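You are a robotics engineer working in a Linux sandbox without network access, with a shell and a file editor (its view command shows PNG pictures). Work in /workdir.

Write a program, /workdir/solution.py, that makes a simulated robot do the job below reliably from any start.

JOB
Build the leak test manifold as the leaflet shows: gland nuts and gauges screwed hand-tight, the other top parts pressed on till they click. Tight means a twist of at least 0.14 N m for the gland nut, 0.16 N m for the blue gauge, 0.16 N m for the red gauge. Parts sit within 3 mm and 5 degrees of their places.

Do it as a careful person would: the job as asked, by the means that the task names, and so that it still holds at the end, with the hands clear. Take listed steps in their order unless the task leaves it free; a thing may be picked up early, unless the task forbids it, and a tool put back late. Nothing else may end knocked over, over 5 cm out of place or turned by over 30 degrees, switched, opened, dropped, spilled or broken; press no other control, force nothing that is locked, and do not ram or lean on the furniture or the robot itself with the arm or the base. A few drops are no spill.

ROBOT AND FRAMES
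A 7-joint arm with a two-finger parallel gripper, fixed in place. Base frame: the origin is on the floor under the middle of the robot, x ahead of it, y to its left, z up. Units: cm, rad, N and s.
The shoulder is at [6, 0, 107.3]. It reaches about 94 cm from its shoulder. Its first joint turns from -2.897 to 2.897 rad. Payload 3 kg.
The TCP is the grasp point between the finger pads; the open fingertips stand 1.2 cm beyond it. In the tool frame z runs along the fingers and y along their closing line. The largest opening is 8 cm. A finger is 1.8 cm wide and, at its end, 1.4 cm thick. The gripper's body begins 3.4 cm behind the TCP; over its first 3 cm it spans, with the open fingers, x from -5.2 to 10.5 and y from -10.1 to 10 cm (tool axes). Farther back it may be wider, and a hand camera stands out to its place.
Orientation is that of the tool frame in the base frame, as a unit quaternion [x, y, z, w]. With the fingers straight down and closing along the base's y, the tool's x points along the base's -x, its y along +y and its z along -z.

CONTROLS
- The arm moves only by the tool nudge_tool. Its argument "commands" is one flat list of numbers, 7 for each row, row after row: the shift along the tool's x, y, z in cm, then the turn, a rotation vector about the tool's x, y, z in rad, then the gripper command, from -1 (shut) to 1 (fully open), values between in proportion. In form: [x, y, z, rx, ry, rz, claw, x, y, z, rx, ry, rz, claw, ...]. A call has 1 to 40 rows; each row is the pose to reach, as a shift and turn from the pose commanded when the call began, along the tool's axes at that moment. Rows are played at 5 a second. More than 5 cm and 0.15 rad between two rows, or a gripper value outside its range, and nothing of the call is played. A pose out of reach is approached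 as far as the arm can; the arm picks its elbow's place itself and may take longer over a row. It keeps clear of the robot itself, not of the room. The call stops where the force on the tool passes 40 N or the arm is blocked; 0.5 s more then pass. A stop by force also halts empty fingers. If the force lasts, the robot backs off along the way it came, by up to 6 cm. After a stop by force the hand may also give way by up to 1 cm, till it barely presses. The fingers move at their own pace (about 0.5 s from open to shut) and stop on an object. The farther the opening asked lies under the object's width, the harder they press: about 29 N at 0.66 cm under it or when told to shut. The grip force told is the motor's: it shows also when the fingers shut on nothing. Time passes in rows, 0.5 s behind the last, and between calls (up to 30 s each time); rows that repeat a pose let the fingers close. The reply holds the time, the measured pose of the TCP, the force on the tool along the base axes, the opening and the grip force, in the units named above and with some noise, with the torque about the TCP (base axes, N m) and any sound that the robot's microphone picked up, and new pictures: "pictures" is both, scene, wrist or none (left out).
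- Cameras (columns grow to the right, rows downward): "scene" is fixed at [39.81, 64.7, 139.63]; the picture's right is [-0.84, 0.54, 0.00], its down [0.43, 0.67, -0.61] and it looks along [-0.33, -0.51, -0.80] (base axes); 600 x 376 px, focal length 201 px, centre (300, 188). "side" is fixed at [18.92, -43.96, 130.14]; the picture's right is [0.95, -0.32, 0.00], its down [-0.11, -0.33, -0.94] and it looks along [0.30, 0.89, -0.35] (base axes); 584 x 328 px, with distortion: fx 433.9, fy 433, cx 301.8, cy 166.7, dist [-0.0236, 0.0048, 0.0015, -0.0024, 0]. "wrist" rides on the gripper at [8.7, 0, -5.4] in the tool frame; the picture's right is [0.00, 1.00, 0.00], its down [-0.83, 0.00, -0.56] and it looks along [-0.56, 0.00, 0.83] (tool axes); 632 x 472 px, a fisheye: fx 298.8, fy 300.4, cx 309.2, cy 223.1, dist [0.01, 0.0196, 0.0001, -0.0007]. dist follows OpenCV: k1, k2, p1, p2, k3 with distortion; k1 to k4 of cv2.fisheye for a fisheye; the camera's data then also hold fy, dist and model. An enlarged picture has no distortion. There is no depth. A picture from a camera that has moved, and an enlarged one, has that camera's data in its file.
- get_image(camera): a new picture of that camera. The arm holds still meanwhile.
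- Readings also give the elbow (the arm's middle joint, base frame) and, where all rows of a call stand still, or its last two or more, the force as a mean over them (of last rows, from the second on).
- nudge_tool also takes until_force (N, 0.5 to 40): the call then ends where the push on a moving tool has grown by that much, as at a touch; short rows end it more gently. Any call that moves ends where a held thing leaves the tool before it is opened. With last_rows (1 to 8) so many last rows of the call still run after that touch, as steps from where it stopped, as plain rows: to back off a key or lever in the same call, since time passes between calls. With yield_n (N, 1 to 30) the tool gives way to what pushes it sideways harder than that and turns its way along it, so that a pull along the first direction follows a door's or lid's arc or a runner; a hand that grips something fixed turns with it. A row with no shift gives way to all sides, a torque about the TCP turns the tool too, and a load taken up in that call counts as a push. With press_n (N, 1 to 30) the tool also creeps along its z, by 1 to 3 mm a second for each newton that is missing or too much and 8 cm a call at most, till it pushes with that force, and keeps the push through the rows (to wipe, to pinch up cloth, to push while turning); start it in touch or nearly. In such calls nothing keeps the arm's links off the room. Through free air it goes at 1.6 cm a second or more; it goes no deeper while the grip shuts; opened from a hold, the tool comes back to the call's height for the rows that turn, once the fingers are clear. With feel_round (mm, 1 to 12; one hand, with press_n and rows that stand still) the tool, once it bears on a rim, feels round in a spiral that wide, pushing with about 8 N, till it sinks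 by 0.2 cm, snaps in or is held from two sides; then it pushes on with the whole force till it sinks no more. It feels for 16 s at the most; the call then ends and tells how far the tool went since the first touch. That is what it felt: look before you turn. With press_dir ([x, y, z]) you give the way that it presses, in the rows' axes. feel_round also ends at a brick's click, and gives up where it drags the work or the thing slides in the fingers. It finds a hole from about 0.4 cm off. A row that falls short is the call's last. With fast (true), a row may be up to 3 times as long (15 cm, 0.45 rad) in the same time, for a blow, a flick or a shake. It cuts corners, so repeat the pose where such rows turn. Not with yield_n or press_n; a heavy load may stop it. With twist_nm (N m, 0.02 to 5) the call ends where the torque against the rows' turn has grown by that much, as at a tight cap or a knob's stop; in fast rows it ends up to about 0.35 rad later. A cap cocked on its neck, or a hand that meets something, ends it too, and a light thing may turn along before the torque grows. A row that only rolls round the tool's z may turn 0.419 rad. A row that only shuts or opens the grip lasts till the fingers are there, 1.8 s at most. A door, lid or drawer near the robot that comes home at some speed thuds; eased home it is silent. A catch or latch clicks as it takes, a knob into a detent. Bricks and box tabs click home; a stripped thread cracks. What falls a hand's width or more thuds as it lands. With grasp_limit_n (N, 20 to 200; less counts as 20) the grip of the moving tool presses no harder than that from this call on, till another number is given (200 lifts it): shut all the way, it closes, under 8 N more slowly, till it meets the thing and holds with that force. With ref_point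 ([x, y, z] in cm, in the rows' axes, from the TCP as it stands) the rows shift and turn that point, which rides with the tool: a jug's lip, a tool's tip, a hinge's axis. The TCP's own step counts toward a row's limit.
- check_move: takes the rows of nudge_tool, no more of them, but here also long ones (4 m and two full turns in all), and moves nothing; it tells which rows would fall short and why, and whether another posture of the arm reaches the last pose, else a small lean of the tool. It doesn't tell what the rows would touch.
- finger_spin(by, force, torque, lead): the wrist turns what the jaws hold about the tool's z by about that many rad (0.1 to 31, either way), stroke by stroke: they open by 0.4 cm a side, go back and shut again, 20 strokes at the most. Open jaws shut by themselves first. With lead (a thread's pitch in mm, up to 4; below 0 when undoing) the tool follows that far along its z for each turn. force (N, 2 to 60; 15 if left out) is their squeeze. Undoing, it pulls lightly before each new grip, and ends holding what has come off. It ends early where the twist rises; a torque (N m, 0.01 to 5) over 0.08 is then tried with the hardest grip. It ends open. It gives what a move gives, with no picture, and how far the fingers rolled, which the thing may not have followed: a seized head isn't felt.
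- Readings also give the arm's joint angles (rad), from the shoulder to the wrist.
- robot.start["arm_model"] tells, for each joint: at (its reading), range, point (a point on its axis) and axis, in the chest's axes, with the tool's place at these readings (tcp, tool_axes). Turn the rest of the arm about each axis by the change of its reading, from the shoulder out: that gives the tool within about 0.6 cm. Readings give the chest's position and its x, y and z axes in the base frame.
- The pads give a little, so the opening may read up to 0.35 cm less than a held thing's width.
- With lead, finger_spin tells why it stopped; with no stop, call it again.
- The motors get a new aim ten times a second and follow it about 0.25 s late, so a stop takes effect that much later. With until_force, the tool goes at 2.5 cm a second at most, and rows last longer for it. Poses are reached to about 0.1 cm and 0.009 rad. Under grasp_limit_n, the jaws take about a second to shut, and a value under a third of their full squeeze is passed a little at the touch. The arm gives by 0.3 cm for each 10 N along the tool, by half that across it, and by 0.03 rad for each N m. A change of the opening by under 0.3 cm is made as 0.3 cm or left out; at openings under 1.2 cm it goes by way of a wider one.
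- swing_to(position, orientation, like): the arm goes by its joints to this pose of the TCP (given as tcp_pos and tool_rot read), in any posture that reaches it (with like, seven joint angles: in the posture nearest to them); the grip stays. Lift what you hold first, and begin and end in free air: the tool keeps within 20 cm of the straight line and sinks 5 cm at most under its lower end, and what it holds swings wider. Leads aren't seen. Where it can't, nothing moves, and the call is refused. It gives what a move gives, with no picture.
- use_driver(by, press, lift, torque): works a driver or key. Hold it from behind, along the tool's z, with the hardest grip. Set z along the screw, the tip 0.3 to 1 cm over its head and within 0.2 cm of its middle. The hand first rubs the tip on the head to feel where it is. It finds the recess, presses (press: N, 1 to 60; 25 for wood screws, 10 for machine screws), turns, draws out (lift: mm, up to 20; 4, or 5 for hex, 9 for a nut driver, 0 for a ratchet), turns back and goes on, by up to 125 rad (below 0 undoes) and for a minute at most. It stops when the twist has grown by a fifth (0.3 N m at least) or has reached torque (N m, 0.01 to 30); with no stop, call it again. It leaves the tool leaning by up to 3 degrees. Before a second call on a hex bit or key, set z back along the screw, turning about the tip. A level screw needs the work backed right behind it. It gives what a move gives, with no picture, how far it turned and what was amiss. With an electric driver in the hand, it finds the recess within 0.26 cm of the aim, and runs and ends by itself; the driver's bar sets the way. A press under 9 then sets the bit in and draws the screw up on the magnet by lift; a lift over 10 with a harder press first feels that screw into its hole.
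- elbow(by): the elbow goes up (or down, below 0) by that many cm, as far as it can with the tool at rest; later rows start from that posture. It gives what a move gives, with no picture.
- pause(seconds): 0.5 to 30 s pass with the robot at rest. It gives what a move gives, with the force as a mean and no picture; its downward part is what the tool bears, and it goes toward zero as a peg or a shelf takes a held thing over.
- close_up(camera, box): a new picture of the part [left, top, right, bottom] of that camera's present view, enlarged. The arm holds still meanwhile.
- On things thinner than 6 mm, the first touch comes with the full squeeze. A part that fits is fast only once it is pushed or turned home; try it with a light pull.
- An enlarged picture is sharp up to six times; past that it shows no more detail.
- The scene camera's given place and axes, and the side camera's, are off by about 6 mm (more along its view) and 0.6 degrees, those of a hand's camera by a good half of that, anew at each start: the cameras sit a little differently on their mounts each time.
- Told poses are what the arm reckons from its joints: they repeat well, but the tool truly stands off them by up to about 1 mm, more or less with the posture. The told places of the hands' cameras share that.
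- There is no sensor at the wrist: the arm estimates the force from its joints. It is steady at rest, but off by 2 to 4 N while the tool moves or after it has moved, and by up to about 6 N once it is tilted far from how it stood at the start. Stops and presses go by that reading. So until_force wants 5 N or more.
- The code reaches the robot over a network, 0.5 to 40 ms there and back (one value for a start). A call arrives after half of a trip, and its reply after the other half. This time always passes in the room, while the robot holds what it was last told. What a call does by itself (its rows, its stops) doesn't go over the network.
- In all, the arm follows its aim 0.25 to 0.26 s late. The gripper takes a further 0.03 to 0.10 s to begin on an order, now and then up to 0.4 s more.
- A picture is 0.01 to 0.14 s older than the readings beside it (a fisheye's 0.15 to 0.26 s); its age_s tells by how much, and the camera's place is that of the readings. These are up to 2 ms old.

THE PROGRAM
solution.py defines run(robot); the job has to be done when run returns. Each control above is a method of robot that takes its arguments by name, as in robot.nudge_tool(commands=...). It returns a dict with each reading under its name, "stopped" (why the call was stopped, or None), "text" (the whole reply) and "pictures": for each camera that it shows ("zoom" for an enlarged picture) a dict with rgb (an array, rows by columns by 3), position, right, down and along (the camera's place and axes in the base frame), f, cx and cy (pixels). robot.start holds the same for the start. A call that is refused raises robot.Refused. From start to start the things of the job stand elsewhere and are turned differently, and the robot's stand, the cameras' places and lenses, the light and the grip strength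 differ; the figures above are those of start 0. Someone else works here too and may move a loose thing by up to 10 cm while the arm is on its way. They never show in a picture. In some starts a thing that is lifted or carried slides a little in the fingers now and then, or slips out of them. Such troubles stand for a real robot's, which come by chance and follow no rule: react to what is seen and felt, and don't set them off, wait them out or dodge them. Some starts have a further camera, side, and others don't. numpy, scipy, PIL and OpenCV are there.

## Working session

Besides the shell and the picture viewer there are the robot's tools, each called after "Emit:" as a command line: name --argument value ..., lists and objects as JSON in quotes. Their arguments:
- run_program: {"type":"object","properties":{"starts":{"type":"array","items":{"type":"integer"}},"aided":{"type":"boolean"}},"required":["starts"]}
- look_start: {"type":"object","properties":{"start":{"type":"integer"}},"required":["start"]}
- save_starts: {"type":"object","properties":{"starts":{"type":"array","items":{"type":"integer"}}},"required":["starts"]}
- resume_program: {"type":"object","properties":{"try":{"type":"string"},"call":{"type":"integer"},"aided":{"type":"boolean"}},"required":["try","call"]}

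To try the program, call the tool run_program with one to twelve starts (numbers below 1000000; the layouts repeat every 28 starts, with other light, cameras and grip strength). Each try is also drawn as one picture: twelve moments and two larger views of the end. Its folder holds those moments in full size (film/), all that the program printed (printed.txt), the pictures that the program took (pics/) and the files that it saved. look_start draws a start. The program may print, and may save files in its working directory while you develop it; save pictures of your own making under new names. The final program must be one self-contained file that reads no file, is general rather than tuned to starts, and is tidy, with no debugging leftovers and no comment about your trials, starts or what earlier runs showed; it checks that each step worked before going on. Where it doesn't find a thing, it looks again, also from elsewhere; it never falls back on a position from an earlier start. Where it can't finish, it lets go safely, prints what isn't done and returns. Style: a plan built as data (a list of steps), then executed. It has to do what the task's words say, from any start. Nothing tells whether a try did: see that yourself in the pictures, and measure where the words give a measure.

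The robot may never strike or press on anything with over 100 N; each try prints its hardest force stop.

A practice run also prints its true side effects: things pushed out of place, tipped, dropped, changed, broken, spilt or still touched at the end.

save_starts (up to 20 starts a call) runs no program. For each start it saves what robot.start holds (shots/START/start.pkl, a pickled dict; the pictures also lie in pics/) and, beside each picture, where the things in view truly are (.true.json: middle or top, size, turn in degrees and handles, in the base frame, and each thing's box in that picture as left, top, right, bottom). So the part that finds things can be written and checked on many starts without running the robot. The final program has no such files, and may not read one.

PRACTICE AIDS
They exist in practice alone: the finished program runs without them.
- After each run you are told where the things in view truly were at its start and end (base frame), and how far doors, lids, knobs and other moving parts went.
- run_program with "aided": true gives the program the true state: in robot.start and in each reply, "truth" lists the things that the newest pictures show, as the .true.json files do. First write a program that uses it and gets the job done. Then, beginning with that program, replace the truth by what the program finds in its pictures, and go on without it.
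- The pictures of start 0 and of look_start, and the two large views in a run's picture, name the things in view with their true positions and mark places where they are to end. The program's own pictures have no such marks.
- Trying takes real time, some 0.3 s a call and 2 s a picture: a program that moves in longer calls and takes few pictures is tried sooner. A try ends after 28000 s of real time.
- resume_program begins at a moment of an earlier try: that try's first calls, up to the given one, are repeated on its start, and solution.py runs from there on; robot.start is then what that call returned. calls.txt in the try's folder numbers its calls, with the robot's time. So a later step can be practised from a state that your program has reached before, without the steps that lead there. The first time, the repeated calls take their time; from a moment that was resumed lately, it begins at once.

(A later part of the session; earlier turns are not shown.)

Emit:
run_program --starts '[1,2,3,4,5,6]' --aided true

```text
start 1: the program ran to its end; ended at 1406 s after 711 calls; force stops 0; side effects: none; picture: runs/024_start1/film.png
truly, at the start (base frame, cm): valve seat middle [47.6, 17.8, 84.8], turned -129.0 degrees; valve spindle middle [37.0, 18.4, 85.9], turned 33.0 degrees; valve seat middle [28.2, 31.7, 84.8], turned -167.0 degrees; valve spindle middle [51.2, 16.5, 85.9], turned 141.0 degrees; valve seat middle [34.2, 38.4, 84.8], turned -63.0 degrees; valve spindle middle [45.3, 12.3, 85.9], turned 135.0 degrees; gauze strainer middle [21.7, 46.5, 85.2], turned -97.0 degrees; gland nut middle [29.0, 42.4, 84.9], turned 39.0 degrees; gland nut middle [35.8, 51.8, 84.9], turned 158.0 degrees; gland nut middle [33.0, 46.2, 84.9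], turned 40.0 degrees; sight ring middle [40.3, 22.1, 84.9], turned 12.0 degrees; safety vent middle [54.0, 13.7, 84.9], turned 139.0 degrees; blue gauge middle [74.8, 15.5, 86.4], turned -48.0 degrees; red gauge middle [58.8, 0.5, 86.4], turned -31.0 degrees; blue coupler middle [46.6, 24.9, 85.4], turned -67.0 degrees; red coupler middle [34.4, 27.6, 85.5], turned 24.0 degrees
truly, at the end (base frame, cm): valve seat middle [43.0, 37.3, 87.4], turned -126.0 degrees; valve spindle middle [42.9, 37.3, 89.7], turned 33.0 degrees; valve seat middle [49.3, 30.9, 87.4], turned -167.0 degrees; valve spindle middle [55.7, 24.5, 89.7], turned 136.0 degrees; valve seat middle [55.6, 24.5, 87.4], turned -66.0 degrees; valve spindle middle [49.3, 30.9, 89.7], turned 135.0 degrees; gauze strainer middle [53.2, 34.8, 87.9], turned -114.0 degrees; gland nut middle [42.9, 37.3, 89.3], turned 47.0 degrees; gland nut middle [49.3, 30.9, 89.3], turned 166.0 degrees; gland nut middle [55.7, 24.5, 89.3], turned 30.0 degrees; sight ring middle [53.3, 34.8, 89.3], turned 13.0 degrees; safety vent middle [52.5, 27.7, 89.6], turned -148.0 degrees; blue gauge middle [49.2, 39.0, 89.9], turned -41.0 degrees; red gauge middle [57.4, 30.7, 89.9], turned -26.0 degrees; blue coupler middle [45.3, 42.8, 90.9], turned 129.0 degrees; red coupler middle [61.2, 26.9, 90.9], turned -65.0 degrees

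start 2: the program ran to its end; ended at 1331 s after 686 calls; force stops 0; side effects: none; picture: runs/024_start2/film.png
truly, at the start (base frame, cm): valve seat middle [50.0, 60.8, 84.8], turned 44.0 degrees; valve spindle middle [27.1, 68.0, 85.9], turned 118.0 degrees; valve seat middle [37.7, 43.8, 84.8], turned 45.0 degrees; valve spindle middle [35.4, 29.4, 85.9], turned -33.0 degrees; valve seat middle [53.4, 37.5, 84.8], turned 108.0 degrees; valve spindle middle [33.0, 63.5, 85.9], turned -110.0 degrees; gauze strainer middle [31.0, 46.4, 85.3], turned 23.0 degrees; gland nut middle [27.2, 33.0, 84.9], turned 61.0 degrees; gland nut middle [30.1, 41.3, 84.9], turned 162.0 degrees; gland nut middle [31.7, 24.7, 84.9], turned 61.0 degrees; sight ring middle [48.4, 65.7, 84.9], turned -153.0 degrees; safety vent middle [48.9, 23.6, 84.9], turned 46.0 degrees; blue gauge middle [51.1, 12.6, 86.4], turned 106.0 degrees; red gauge middle [23.9, 15.9, 86.4], turned -78.0 degrees; blue coupler middle [28.2, 60.5, 85.4], turned 119.0 degrees; red coupler middle [39.0, 61.5, 85.5], turned -95.0 degrees
truly, at the end (base frame, cm): valve seat middle [41.7, 33.0, 87.4], turned 9.0 degrees; valve spindle middle [41.7, 42.0, 89.7], turned 117.0 degrees; valve seat middle [41.7, 51.0, 87.4], turned 41.0 degrees; valve spindle middle [41.7, 33.0, 89.7], turned -31.0 degrees; valve spindle middle [41.7, 51.0, 89.7], turned -117.0 degrees; gauze strainer middle [47.3, 42.0, 87.9], turned 25.0 degrees; gland nut middle [41.7, 42.0, 89.3], turned 61.0 degrees; gland nut middle [41.7, 51.0, 89.3], turned 149.0 degrees; gland nut middle [41.7, 33.0, 89.3], turned 62.0 degrees; sight ring middle [47.3, 42.0, 89.3], turned -151.0 degrees; safety vent middle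 [41.7, 37.5, 89.6], turned -11.0 degrees; blue gauge middle [47.3, 47.8, 89.9], turned 143.0 degrees; red gauge middle [47.3, 36.2, 89.9], turned -71.0 degrees; blue coupler middle [47.3, 53.3, 90.9], turned -35.0 degrees; red coupler middle [47.3, 30.7, 90.9], turned 129.0 degrees; blue handwheel middle [41.7, 51.0, 91.0], turned 15.0 degrees
valve spindle: the valve spindle slipped out
blue coupler: the blue coupler doesn't go in

start 3: the program ran to its end; ended at 1492 s after 717 calls; force stops 1, the hardest at 40 N; side effects: none; picture: runs/024_start3/film.png
truly, at the start (base frame, cm): valve seat middle [-0.2, 55.6, 84.8], turned -86.0 degrees; valve spindle middle [23.6, 59.2, 85.9], turned -31.0 degrees; valve seat middle [-3.1, 75.2, 84.8], turned -51.0 degrees; valve spindle middle [27.9, 40.3, 85.9], turned -151.0 degrees; valve seat middle [5.7, 49.7, 84.8], turned 48.0 degrees; valve spindle middle [7.6, 43.0, 85.9], turned -148.0 degrees; gauze strainer middle [-11.3, 58.1, 85.3], turned 136.0 degrees; gland nut middle [-13.3, 66.1, 84.9], turned 10.0 degrees; gland nut middle [3.1, 46.7, 84.9], turned -57.0 degrees; gland nut middle [15.0, 66.6, 84.9], turned 169.0 degrees; sight ring middle [-3.9, 67.2, 84.9], turned 7.0 degrees; safety vent middle [28.2, 53.1, 84.9], turned 160.0 degrees; blue gauge middle [38.4, 44.8, 86.4], turned -73.0 degrees; red gauge middle [21.1, 22.8, 86.4], turned 160.0 degrees; blue coupler middle [-5.9, 59.5, 85.4], turned 106.0 degrees; red coupler middle [-3.6, 47.3, 85.5], turned -129.0 degrees
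truly, at the end (base frame, cm): valve seat middle [13.9, 52.1, 87.4], turned -87.0 degrees; valve spindle middle [20.3, 45.7, 89.7], turned -32.0 degrees; valve seat middle [20.3, 45.8, 87.4], turned -51.0 degrees; valve seat middle [7.6, 58.5, 87.4], turned 49.0 degrees; valve spindle middle [14.0, 52.1, 89.7], turned -144.0 degrees; gauze strainer middle [17.9, 56.1, 87.9], turned 140.0 degrees; gland nut middle [20.3, 45.7, 89.3], turned -1.0 degrees; gland nut middle [13.9, 52.1, 89.3], turned -60.0 degrees; gland nut middle [7.6, 58.5, 89.3], turned 164.0 degrees; sight ring middle [17.9, 56.1, 89.3], turned 6.0 degrees; safety vent middle [17.1, 48.9, 89.6], turned 120.0 degrees; blue gauge middle [13.8, 60.2, 89.9], turned -68.0 degrees; red gauge middle [22.0, 52.0, 89.9], turned 168.0 degrees; blue coupler middle [9.9, 64.1, 90.9], turned 175.0 degrees; red coupler middle [25.9, 48.1, 90.9], turned -70.0 degrees; blue handwheel middle [7.6, 58.5, 91.0], turned -38.0 degrees
valve spindle: the valve spindle slipped out
red coupler: the red coupler slipped out
yellow handwheel: the yellow handwheel doesn't go in

start 4: the program ran to its end; ended at 1368 s after 686 calls; force stops 0; side effects: none; picture: runs/024_start4/film.png
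truly, at the start (base frame, cm): valve spindle middle [56.4, 44.8, 85.9], turned 137.0 degrees; valve seat middle [57.3, 36.4, 84.8], turned -5.0 degrees; valve spindle middle [57.6, 19.8, 85.9], turned -142.0 degrees; valve seat middle [57.3, 50.9, 84.8], turned 41.0 degrees; valve spindle middle [64.6, 13.5, 85.9], turned -47.0 degrees; gauze strainer middle [48.9, 30.3, 85.3], turned 30.0 degrees; gland nut middle [63.1, 56.3, 84.9], turned -79.0 degrees; gland nut middle [52.0, 18.7, 84.9], turned 124.0 degrees; gland nut middle [59.7, 15.3, 84.9], turned 104.0 degrees; sight ring middle [52.6, 54.8, 84.9], turned -7.0 degrees; safety vent middle [54.1, 25.5, 84.9], turned -40.0 degrees; blue gauge middle [72.4, 15.0, 86.4], turned -76.0 degrees; red gauge middle [51.2, 6.9, 86.4], turned 117.0 degrees; blue coupler middle [71.6, 59.6, 85.4], turned 12.0 degrees; red coupler middle [55.7, 41.1, 85.5], turned 9.0 degrees; blue handwheel middle [59.6, 25.9, 85.2], turned 155.0 degrees
truly, at the end (base frame, cm): valve spindle middle [66.7, 23.0, 89.7], turned 138.0 degrees; valve spindle middle [66.7, 32.0, 89.7], turned -141.0 degrees; valve spindle middle [66.7, 41.0, 89.7], turned -51.0 degrees; gauze strainer middle [72.3, 32.0, 87.9], turned 32.0 degrees; gland nut middle [66.7, 41.0, 89.3], turned -43.0 degrees; gland nut middle [66.7, 32.0, 89.3], turned 120.0 degrees; gland nut middle [66.7, 23.0, 89.3], turned 106.0 degrees; sight ring middle [72.3, 32.0, 89.3], turned -7.0 degrees; safety vent middle [66.7, 27.5, 89.6], turned 29.0 degrees; blue gauge middle [72.3, 37.8, 89.9], turned -69.0 degrees; red gauge middle [72.3, 26.2, 89.9], turned 126.0 degrees; blue coupler middle [72.3, 43.3, 90.9], turned 125.0 degrees; red coupler middle [72.3, 20.7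, 90.9], turned 112.0 degrees; blue handwheel middle [66.7, 41.0, 91.0], turned 154.0 degrees; yellow handwheel middle [66.7, 32.0, 91.0], turned 157.0 degrees; red handwheel middle [66.7, 23.0, 91.0], turned 85.0 degrees

start 5: the program ran to its end; ended at 867 s after 697 calls; force stops 0; side effects: none; picture: runs/024_start5/film.png
truly, at the start (base frame, cm): valve seat middle [63.5, 55.5, 84.8], turned 149.0 degrees; valve spindle middle [42.9, 16.9, 85.9], turned 24.0 degrees; valve seat middle [57.3, 56.5, 84.8], turned 3.0 degrees; valve spindle middle [50.9, 3.8, 84.6], turned 166.0 degrees; valve spindle middle [48.8, 34.6, 85.9], turned -135.0 degrees; gauze strainer middle [68.8, 45.5, 85.3], turned 47.0 degrees; gland nut middle [46.7, 62.2, 84.9], turned 76.0 degrees; gland nut middle [45.0, 42.0, 84.9], turned -35.0 degrees; gland nut middle [40.0, 55.4, 84.9], turned 32.0 degrees; sight ring middle [51.0, 55.8, 84.9], turned -94.0 degrees; safety vent middle [38.9, 40.1, 84.9], turned -66.0 degrees; blue gauge middle [44.3, 8.2, 86.4], turned 16.0 degrees; red gauge middle [54.2, 12.5, 87.1], turned -90.0 degrees; blue coupler middle [45.9, 55.4, 85.4], turned 100.0 degrees; red coupler middle [59.4, 66.5, 85.5], turned -139.0 degrees; blue handwheel middle [42.2, 47.5, 85.2], turned 83.0 degrees
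truly, at the end (base frame, cm): valve seat middle [56.7, 37.0, 87.4], turned 129.0 degrees; valve spindle middle [56.7, 46.0, 89.7], turned 38.0 degrees; valve seat middle [56.7, 46.0, 87.4], turned 5.0 degrees; valve spindle middle [42.4, 15.0, 84.9], turned 47.0 degrees; valve spindle middle [56.7, 37.0, 89.7], turned -135.0 degrees; gauze strainer middle [68.8, 45.5, 85.3], turned 47.0 degrees; gland nut middle [46.7, 62.2, 84.9], turned 76.0 degrees; gland nut middle [45.0, 42.0, 84.9], turned -35.0 degrees; gland nut middle [40.0, 55.4, 84.9], turned 32.0 degrees; sight ring middle [51.0, 55.8, 84.9], turned -94.0 degrees; safety vent middle [38.9, 40.1, 84.9], turned -66.0 degrees; blue gauge middle [44.3, 8.2, 86.4], turned 16.0 degrees; red gauge middle [54.2, 12.5, 87.1], turned -90.0 degrees; blue coupler middle [45.9, 55.4, 85.4], turned 100.0 degrees; red coupler middle [59.4, 66.5, 85.5], turned -139.0 degrees; blue handwheel middle [42.2, 47.5, 85.2], turned 83.0 degrees
valve spindle: no way to take the valve spindle
valve spindle: no way to take the valve spindle
valve spindle: no way to take the valve spindle
valve spindle: no way to take the valve spindle
valve spindle: no way to take the valve spindle
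valve spindle: no way to take the valve spindle
not done: valve spindle too many setbacks

start 6: the program ran to its end; ended at 1369 s after 693 calls; force stops 2, the hardest at 40 N; side effects: none; picture: runs/024_start6/film.png
truly, at the start (base frame, cm): valve seat middle [56.1, 63.9, 84.8], turned 133.0 degrees; valve spindle middle [47.8, 34.3, 85.9], turned -76.0 degrees; valve seat middle [55.1, 44.6, 84.8], turned 173.0 degrees; valve spindle middle [43.3, 18.1, 85.9], turned -11.0 degrees; valve seat middle [56.2, 54.3, 84.8], turned 71.0 degrees; valve spindle middle [57.6, 21.4, 85.9], turned -91.0 degrees; gauze strainer middle [52.4, 35.5, 85.3], turned 10.0 degrees; gland nut middle [52.1, 59.4, 84.9], turned -174.0 degrees; gland nut middle [49.5, 49.6, 84.9], turned -86.0 degrees; gland nut middle [45.1, 65.0, 84.9], turned 61.0 degrees; sight ring middle [66.6, 58.4, 84.9], turned -92.0 degrees; safety vent middle [57.8, 26.8, 85.0], turned -11.0 degrees; blue gauge middle [46.0, 12.2, 86.4], turned 118.0 degrees; red gauge middle [67.7, 20.0, 86.0], turned 71.0 degrees; blue coupler middle [72.8, 37.8, 85.4], turned -173.0 degrees; red coupler middle [66.3, 63.9, 85.5], turned 9.0 degrees
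truly, at the end (base frame, cm): valve seat middle [61.7, 28.0, 87.4], turned 127.0 degrees; valve spindle middle [61.7, 28.0, 89.7], turned -76.0 degrees; valve seat middle [61.7, 37.0, 87.4], turned -177.0 degrees; valve spindle middle [61.7, 37.0, 89.7], turned -8.0 degrees; valve seat middle [61.7, 46.0, 87.4], turned 71.0 degrees; valve spindle middle [61.7, 46.0, 89.7], turned -89.0 degrees; gauze strainer middle [67.3, 37.0, 87.9], turned 5.0 degrees; gland nut middle [61.7, 37.0, 89.3], turned 179.0 degrees; gland nut middle [61.7, 46.0, 89.3], turned -89.0 degrees; gland nut middle [61.7, 28.0, 89.3], turned 61.0 degrees; sight ring middle [67.3, 37.0, 89.3], turned -107.0 degrees; safety vent middle [61.7, 32.5, 89.6], turned 48.0 degrees; blue gauge middle [67.3, 42.8, 89.9], turned 126.0 degrees; red gauge middle [67.3, 31.2, 89.9], turned 77.0 degrees; blue coupler middle [67.3, 48.3, 90.9], turned -110.0 degrees; red coupler middle [67.3, 25.7, 90.9], turned 156.0 degrees
valve seat: the fingers missed the valve seat
```

```bash
cd /workdir; ls -d runs/02[4-9]*; for d in runs/024_*; do echo $d; grep -E "^end|Error" $d/log.txt; done
```

```text
runs/024_start1
runs/024_start2
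runs/024_start3
runs/024_start4
runs/024_start5
runs/024_start6
runs/024_start1
end real 1262
runs/024_start2
end real 1191
runs/024_start3
end real 1333
runs/024_start4
end real 1193
runs/024_start5
end real 771
runs/024_start6
end real 1190
```

```bash
cd /workdir && ls runs | tail -12 && wc -l dev/p*.py
```

```text
019_start0
020_start0
021_start0
022_start0
022_start1
023_start1
024_start1
024_start2
024_start3
024_start4
024_start5
024_start6
  149 dev/p0_geometry.py
  147 dev/p1_arm.py
   56 dev/p2_find.py
   73 dev/p3_room.py
  158 dev/p4_fit.py
  159 dev/p5_parts.py
  157 dev/p6_see.py
   93 dev/p7_bench.py
  248 dev/p8_plan.py
  334 dev/p9_job.py
 1574 total
```

```bash
cd /workdir && cat dev/p9_job.py
```

```text
# Heights are those of the part's foot over the plate: where it meets the port's mouth, where the fingers
# let it go, and where it ends.
Step = namedtuple("Step", "kind port mouth entry home fixing")
PLAN = (
    [Step(SEAT, port, 0.75, 0.35, -1.8, "drop") for port in VALVES]
    + [Step(SPINDLE, port, 0.75, -0.6, -0.6, "stand") for port in VALVES]
    + [Step(NUT, port, 2.8, 0.5, 0.0, "screw") for port in VALVES]
    + [Step(STRAINER, STRAINER_PORT, 0.5, -0.4, -1.8, "drop"),
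       Step(VENT, VENT_PORT, 0.0, -0.8, -0.9, "click"),
       Step(RING, STRAINER_PORT, 0.5, 0.1, 0.0, "click")]
    + [Step(kind, port, 0.0, -0.5, -0.9, "screw") for kind, port in zip(GAUGES, GAUGE_PORTS)]
    + [Step(kind, port, 1.5, 0.1, 0.0, "click") for kind, port in zip(COUPLERS, NIPPLES)]
    + [Step(kind, port, 2.8, 1.5, 1.4, "click") for kind, port in zip(HANDWHEELS, VALVES)])
STATIONS = (0.0, 22.0, -22.0)
TOUCH = 7.0
PITCH, TWIST = 1.5, 0.25


class Setback(Exception):
    """Something went another way than planned."""


class Job:
    """Carries out the plan."""

    def __init__(self, robot):
        self.robot, self.arm = robot, Arm(robot)
        self.bench = self.planner = self.held = None
        self.width = 0.0

    # Moving

    def holding(self):
        return self.held is not None and self.arm.state["width"] > 0.3

    def check(self, stopped):
        if self.held is not None and not self.holding():
            raise Setback(f"the {self.held.kind.name} slipped out")
        if stopped:
            raise Setback(stopped)

    def travel(self, position, axes):
        """Goes up, across and down to a pose, if need be by way of a place over the mat."""
        arm, planner = self.arm, self.planner
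        load = fingers(arm.opening if self.held is None else self.width)
        if self.held is not None:
            load = np.vstack([load] + [solid.skin() for solid in self.held.solids])
        here, goal = (arm.position, arm.axes), (position, axes)
        legs = planner.route(here, goal, load)
        for hub in [] if legs else planner.hubs():
            first, second = planner.route(here, hub, load), planner.route(hub, goal, load)
            if first and second:
                legs = first + second
                break
        if not legs:
            raise Setback("no free way for the arm")
        for p, r in legs:
            if np.linalg.norm(p - arm.position) > 0.3 or turn_size(r, arm.axes) > 0.02:
                self.check(arm.move(p, r))
        if arm.state["elbow"][2] < arm.posture(position, axes)["elbow"][2] - 4.0:
            self.check(arm.note(self.robot.elbow(by=10)))

    def come_over(self, position, axes, height, gap):
        """Travels to this height over a pose and comes down to a gap over it, or to a touch just short of that."""
        arm = self.arm
        self.travel(position + height * UP, axes)
        if arm.move(position + gap * UP, axes, 0.5, until_force=TOUCH + 3):
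            gap, wanted = arm.position[2] + 0.05 - position[2], gap
            self.check(gap > wanted + 0.3 and "something is in the way")
        arm.settle(position + gap * UP, axes)

    def lower(self, position, axes):
        """Comes down gently to a pose; tells whether it touched something first."""
        touched = self.arm.move(position, axes, 0.15, until_force=TOUCH)
        self.check(None)
        return bool(touched)

    def let_go(self):
        self.held = None
        self.arm.set_jaws(min(self.arm.state["width"] + PLAY, 8.0))

    def rise(self, height):
        self.check(self.arm.move(self.arm.position + height * UP, step=2.0))

    # Seeing

    def face(self, points, distances, slant, **options):
        pose = self.planner.vantage(points, distances, slant, **options)
        if pose is None:
            raise Setback("no place to look from")
        self.travel(*pose)

    def get_bearings(self):
        """Finds the manifold and the fixed things, calibrates the hand's camera and looks over the parts."""
        arm = self.arm
        _, place, yaw = spot_manifold([View(picture) for picture in self.robot.start["pictures"].values()],
                                      arm.shoulder, 95, 1.0)
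        yaw += np.pi * (heading(yaw + np.pi / 2) @ (arm.shoulder - place) > 0)
        self.bench = Bench(Frame([*place[:2], PLATE], yaw))
        self.planner = Planner(arm, self.bench)
        overviews, tiles, details = [], [], []
        for u in STATIONS:
            self.face(self.bench.area(u, -5, 14, 20), (40, 37, 44), 0.0)
            overviews.append(arm.look())
            tiles += [arm.zoom(self.bench.area(u, v, 14, 12)) for v in (-13, 5)]
        frame = max((match_manifold(overviews[0], Frame(self.bench.manifold.place, yaw + flip), 4.0)
                     for flip in (0.0, np.pi)), key=lambda match: match[0])[1]
        self.bench.manifold = frame = Frame([*frame.place[:2], PLATE], frame.yaw)
        plate = frame.at(rectangle(14, 6))
        for k in range(4):
            self.face(plate, (24, 28), 0.2, yaws=frame.yaw + k * np.pi / 2 + np.linspace(-0.5, 0.5, 5))
            details.append(arm.zoom(plate, 10))
        arm.mount, frame = calibrate(details + overviews[:1], frame)
        for view in overviews + tiles:
            view.set_mount(arm.mount)
        self.bench.furnish(frame, overviews)
        for view in tiles:
            self.bench.update(view, self.wanted())

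    def wanted(self):
        """The kinds of part that are still loose."""
        return [kind for kind in KINDS
                if sum(step.kind is kind for step in PLAN) > sum(part.kind is kind for part in self.bench.fitted)]

    def scan(self, centre, half=13.0, slant=0.0):
        area = [*centre[:2], MAT] + rectangle(half, half) @ self.bench.manifold.axes.T
        self.face(area, (36, 32, 42), slant)
        self.bench.update(self.arm.zoom(area), self.wanted())

    def inspect(self, guess, shun=()):
        """A close look round a part; gives the part of its kind that is found there."""
        area = guess.centre + rectangle(4.5, 4.5)
        self.face(area, (17, 21, 26, 33, 41), 0.4, but=guess, shun=shun)
        found = [part for part in self.bench.update(self.arm.zoom(area), self.wanted())
                 if part.kind is guess.kind and part.quality > 0.2]
        return min(found, key=lambda part: np.linalg.norm(part.centre - guess.centre), default=None)

    def find(self, kind):
        """A loose part of this kind, as a close look has just shown it."""
        bench = self.bench
        searches = [(bench.at(u, v), slant) for slant in (0.0, 0.35) for u in STATIONS for v in (-13, 5)]
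        for _ in range(len(searches) + 6):
            guesses = [part for part in bench.loose if part.kind is kind]
            if guesses:
                guess = max(guesses, key=lambda part: min(part.quality, 0.35) - 0.02 * part.tilt)
                part = self.inspect(guess)
                if part:
                    return part
                bench.loose = [other for other in bench.loose if other is not guess]
                self.scan(guess.centre)
            elif searches:
                centre, slant = searches.pop(0)
                self.scan(centre, slant=slant)
        raise Failure(f"no {kind.name} to be seen")

    def picture_of(self, part):
        return self.arm.zoom(np.vstack([solid.skin(0.7) for solid in part.solids]), 0)

    def check_hold(self):
        """Looks how the held part sits in the fingers."""
        arm = self.arm
        view = self.picture_of(self.held.carried(arm.position, arm.axes)).in_tool(arm.position, arm.axes)
        view = view.shrunk(70 * view.pixel(self.held.centre))
        pads = [Solid([0, side * (self.width / 2 + 1.4), -1.0], np.eye(3), (0.9, 1.3, 2.15)) for side in (-1, 1)]
        hidden, held = cover(view, pads, 0.03), self.held
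        if held.kind.hexagonal.any():
            held = max((held.moved(0.0, spin * held.axes[:, 2]) for spin in np.arange(12) * np.pi / 36),
                       key=lambda part: part_support(view, part, hidden, 0.08))
        seen = fit_part(view, held, hidden, np.array([0.3, 0.1, 0.01, 0.01, 0.01, 0.3]), (0.2, 0.1, 0.05))
        if self.held.kind.radius > 1.0:
            self.held = self.held.moved((seen.centre - held.centre) * [1, 0, 0])
        return seen

    # Handling

    def goal(self, step, height):
        return Part(step.kind, self.bench.at(*step.port[:2], PLATE + height + step.kind.height / 2), np.eye(3))

    def pick(self, part, move):
        arm, grip = self.arm, move.grip
        arm.opening = grip.opening
        self.come_over(move.position, move.axes, part.kind.size + 2.0, 0.0)
        arm.opening = 0.0
        arm.stay(3, grasp_limit_n=40)
        self.width = arm.state["width"]
        if abs(self.width - grip.width + 0.15) > 0.4:
            self.let_go()
            raise Setback(f"the fingers missed the {part.kind.name}")
        self.bench.loose.remove(part)
        self.held = grip.held.moved((move.position - arm.position) @ arm.axes * [1, 0, 1])
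        self.check_hold()
        self.rise(2.0)

    def pose_for(self, goals):
        pose = self.planner.placing(self.held, goals, self.width + PLAY, self.bench.things(), self.arm.axes, 0.3)
        if pose is None:
            raise Setback(f"no way to put the {self.held.kind.name} down")
        return pose[1:]

    def set_down(self, goals):
        position, axes = self.pose_for(goals)
        self.travel(position + 2.0 * UP, axes)
        self.check_hold()
        position, axes = self.pose_for(goals)
        self.come_over(position, axes, 2.0, 0.6)
        self.lower(position - 0.35 * UP, axes)
        part = self.held.carried(self.arm.position, self.arm.axes)
        part.quality = 0.5
        self.let_go()
        self.bench.loose.append(part)
        self.rise(part.kind.size + 2.0)

    def insert(self, step):
        arm, goal, above = self.arm, self.goal(step, step.entry), step.mouth - step.entry
        position, axes = self.pose_for([goal])
        self.travel(position + (above + 1.5) * UP, axes)
        self.check_hold()
        position, axes = self.pose_for([goal])
        self.come_over(position, axes, above + 1.5, above + 0.4)
        beyond, slack = (0.0, 0.14) if step.fixing == "drop" else (0.4, 0.22)
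        for push in (8, 8, 12, 16):
            self.lower(np.r_[arm.position[:2], position[2] - beyond], axes)
            if arm.position[2] < position[2] + slack:
                break
            arm.stay(3, press_n=push, feel_round=3.5)
            self.check(None)
        else:
            raise Setback(f"the {step.kind.name} doesn't go in")
        self.let_go()
        self.bench.fitted.append(self.goal(step, step.home))

    def over_top(self, step, height):
        """The hand's pose, straight down and turned as it is, with the fingertips this far over a part's top."""
        position = self.goal(step, step.entry).centre + UP * (step.kind.height / 2 + TIP + height)
        return position, hand_down(np.arctan2(*-self.arm.axes[1::-1, 0]))

    def screw(self, step):
        arm, turned = self.arm, 0.0
        arm.settle(*self.over_top(step, -0.8))
        for _ in range(6):
            stopped = arm.note(self.robot.finger_spin(by=25, lead=PITCH, torque=TWIST))
            arm.opening, turned = arm.state["width"], turned + arm.state["fingers rolled"]
            if stopped:
                break
        if not stopped or turned < 12:
            raise Failure(f"the {step.kind.name} turned {turned:.0f} rad: {stopped}")

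    def press(self, step):
        arm = self.arm
        position, axes = self.over_top(step, 0.6)
        self.rise(position[2] - arm.position[2])
        arm.set_jaws(0.0)
        arm.settle(position, axes)
        self.lower(position - 1.2 * UP, axes)
        for push in (18, 26, 30, 30):
            if not arm.clicks:
                arm.stay(8, press_n=push)
        if not arm.clicks:
            raise Setback(f"the {step.kind.name} hasn't clicked")

    def make_room(self, step):
        """Moves parts away from the manifold that would be hard to get at when their turn has come."""
        bench, first = self.bench, PLAN.index(step)
        for last, later in enumerate(PLAN):
            if last > first and all(other.kind is not later.kind for other in PLAN[last + 1:]):
                fitted = [self.goal(other, other.home) for other in PLAN[first:last]]
                for part in [part for part in bench.loose if part.kind is later.kind and part.quality > 0.3]:
                    if bench.block.gap(part.centre) < 9.0 and self.planner.hemmed_in(part, self.goal(later, later.entry), fitted):
                        part = self.inspect(part)
                        move = part and self.planner.regrasping(part)
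                        if move:
                            self.pick(part, move)
                            self.set_down(move.goals)

    def bring(self, step):
        """Puts a part into its port; one that can't go there as it lies is first stood up at a free spot."""
        for _ in range(5):
            part = self.find(step.kind)
            direct = self.planner.fitting(part, self.goal(step, step.entry))
            move = direct or self.planner.regrasping(part)
            if move is None:
                break
            self.pick(part, move)
            if direct:
                return self.insert(step)
            self.set_down(move.goals)
        raise Setback(f"no way to take the {step.kind.name}")

    def carry_out(self, step):
        self.arm.clicks, before = 0, len(self.bench.fitted)
        for _ in range(6):
            try:
                if len(self.bench.fitted) == before:
                    if step.kind in (SPINDLE, VENT) and step.port in (VALVES[0], VENT_PORT):
                        self.make_room(step)
                    self.bring(step)
                if step.fixing == "screw":
                    self.screw(step)
                if step.fixing == "click":
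                    self.press(step)
                self.rise(max(self.over_top(step, 2.0)[0][2] - self.arm.position[2], 2.0) + step.kind.size)
                return
            except Setback as setback:
                print(f"{step.kind.name}: {setback}")
                self.recover()
        raise Failure("too many setbacks")

    def recover(self):
        arm = self.arm
        if self.held is not None and not self.holding():
            self.bench.loose.append(Part(self.held.kind, np.r_[arm.position[:2], MAT + 1.0], np.eye(3), 0.5))
            self.held = None
        arm.move(arm.position + 4 * UP)
        if self.held is not None:
            spots = self.planner.free_spots(self.held.carried(arm.position, arm.axes))
            self.set_down(self.planner.standing(self.held.kind, spots))


class Failure(Exception):
    """The job can't be finished."""


def run(robot):
    job = Job(robot)
    job.get_bearings()
    for step in PLAN:
        try:
            job.carry_out(step)
        except Failure as failure:
            print("not done:", step.kind.name, failure)
            break
    job.rise(10.0)
```

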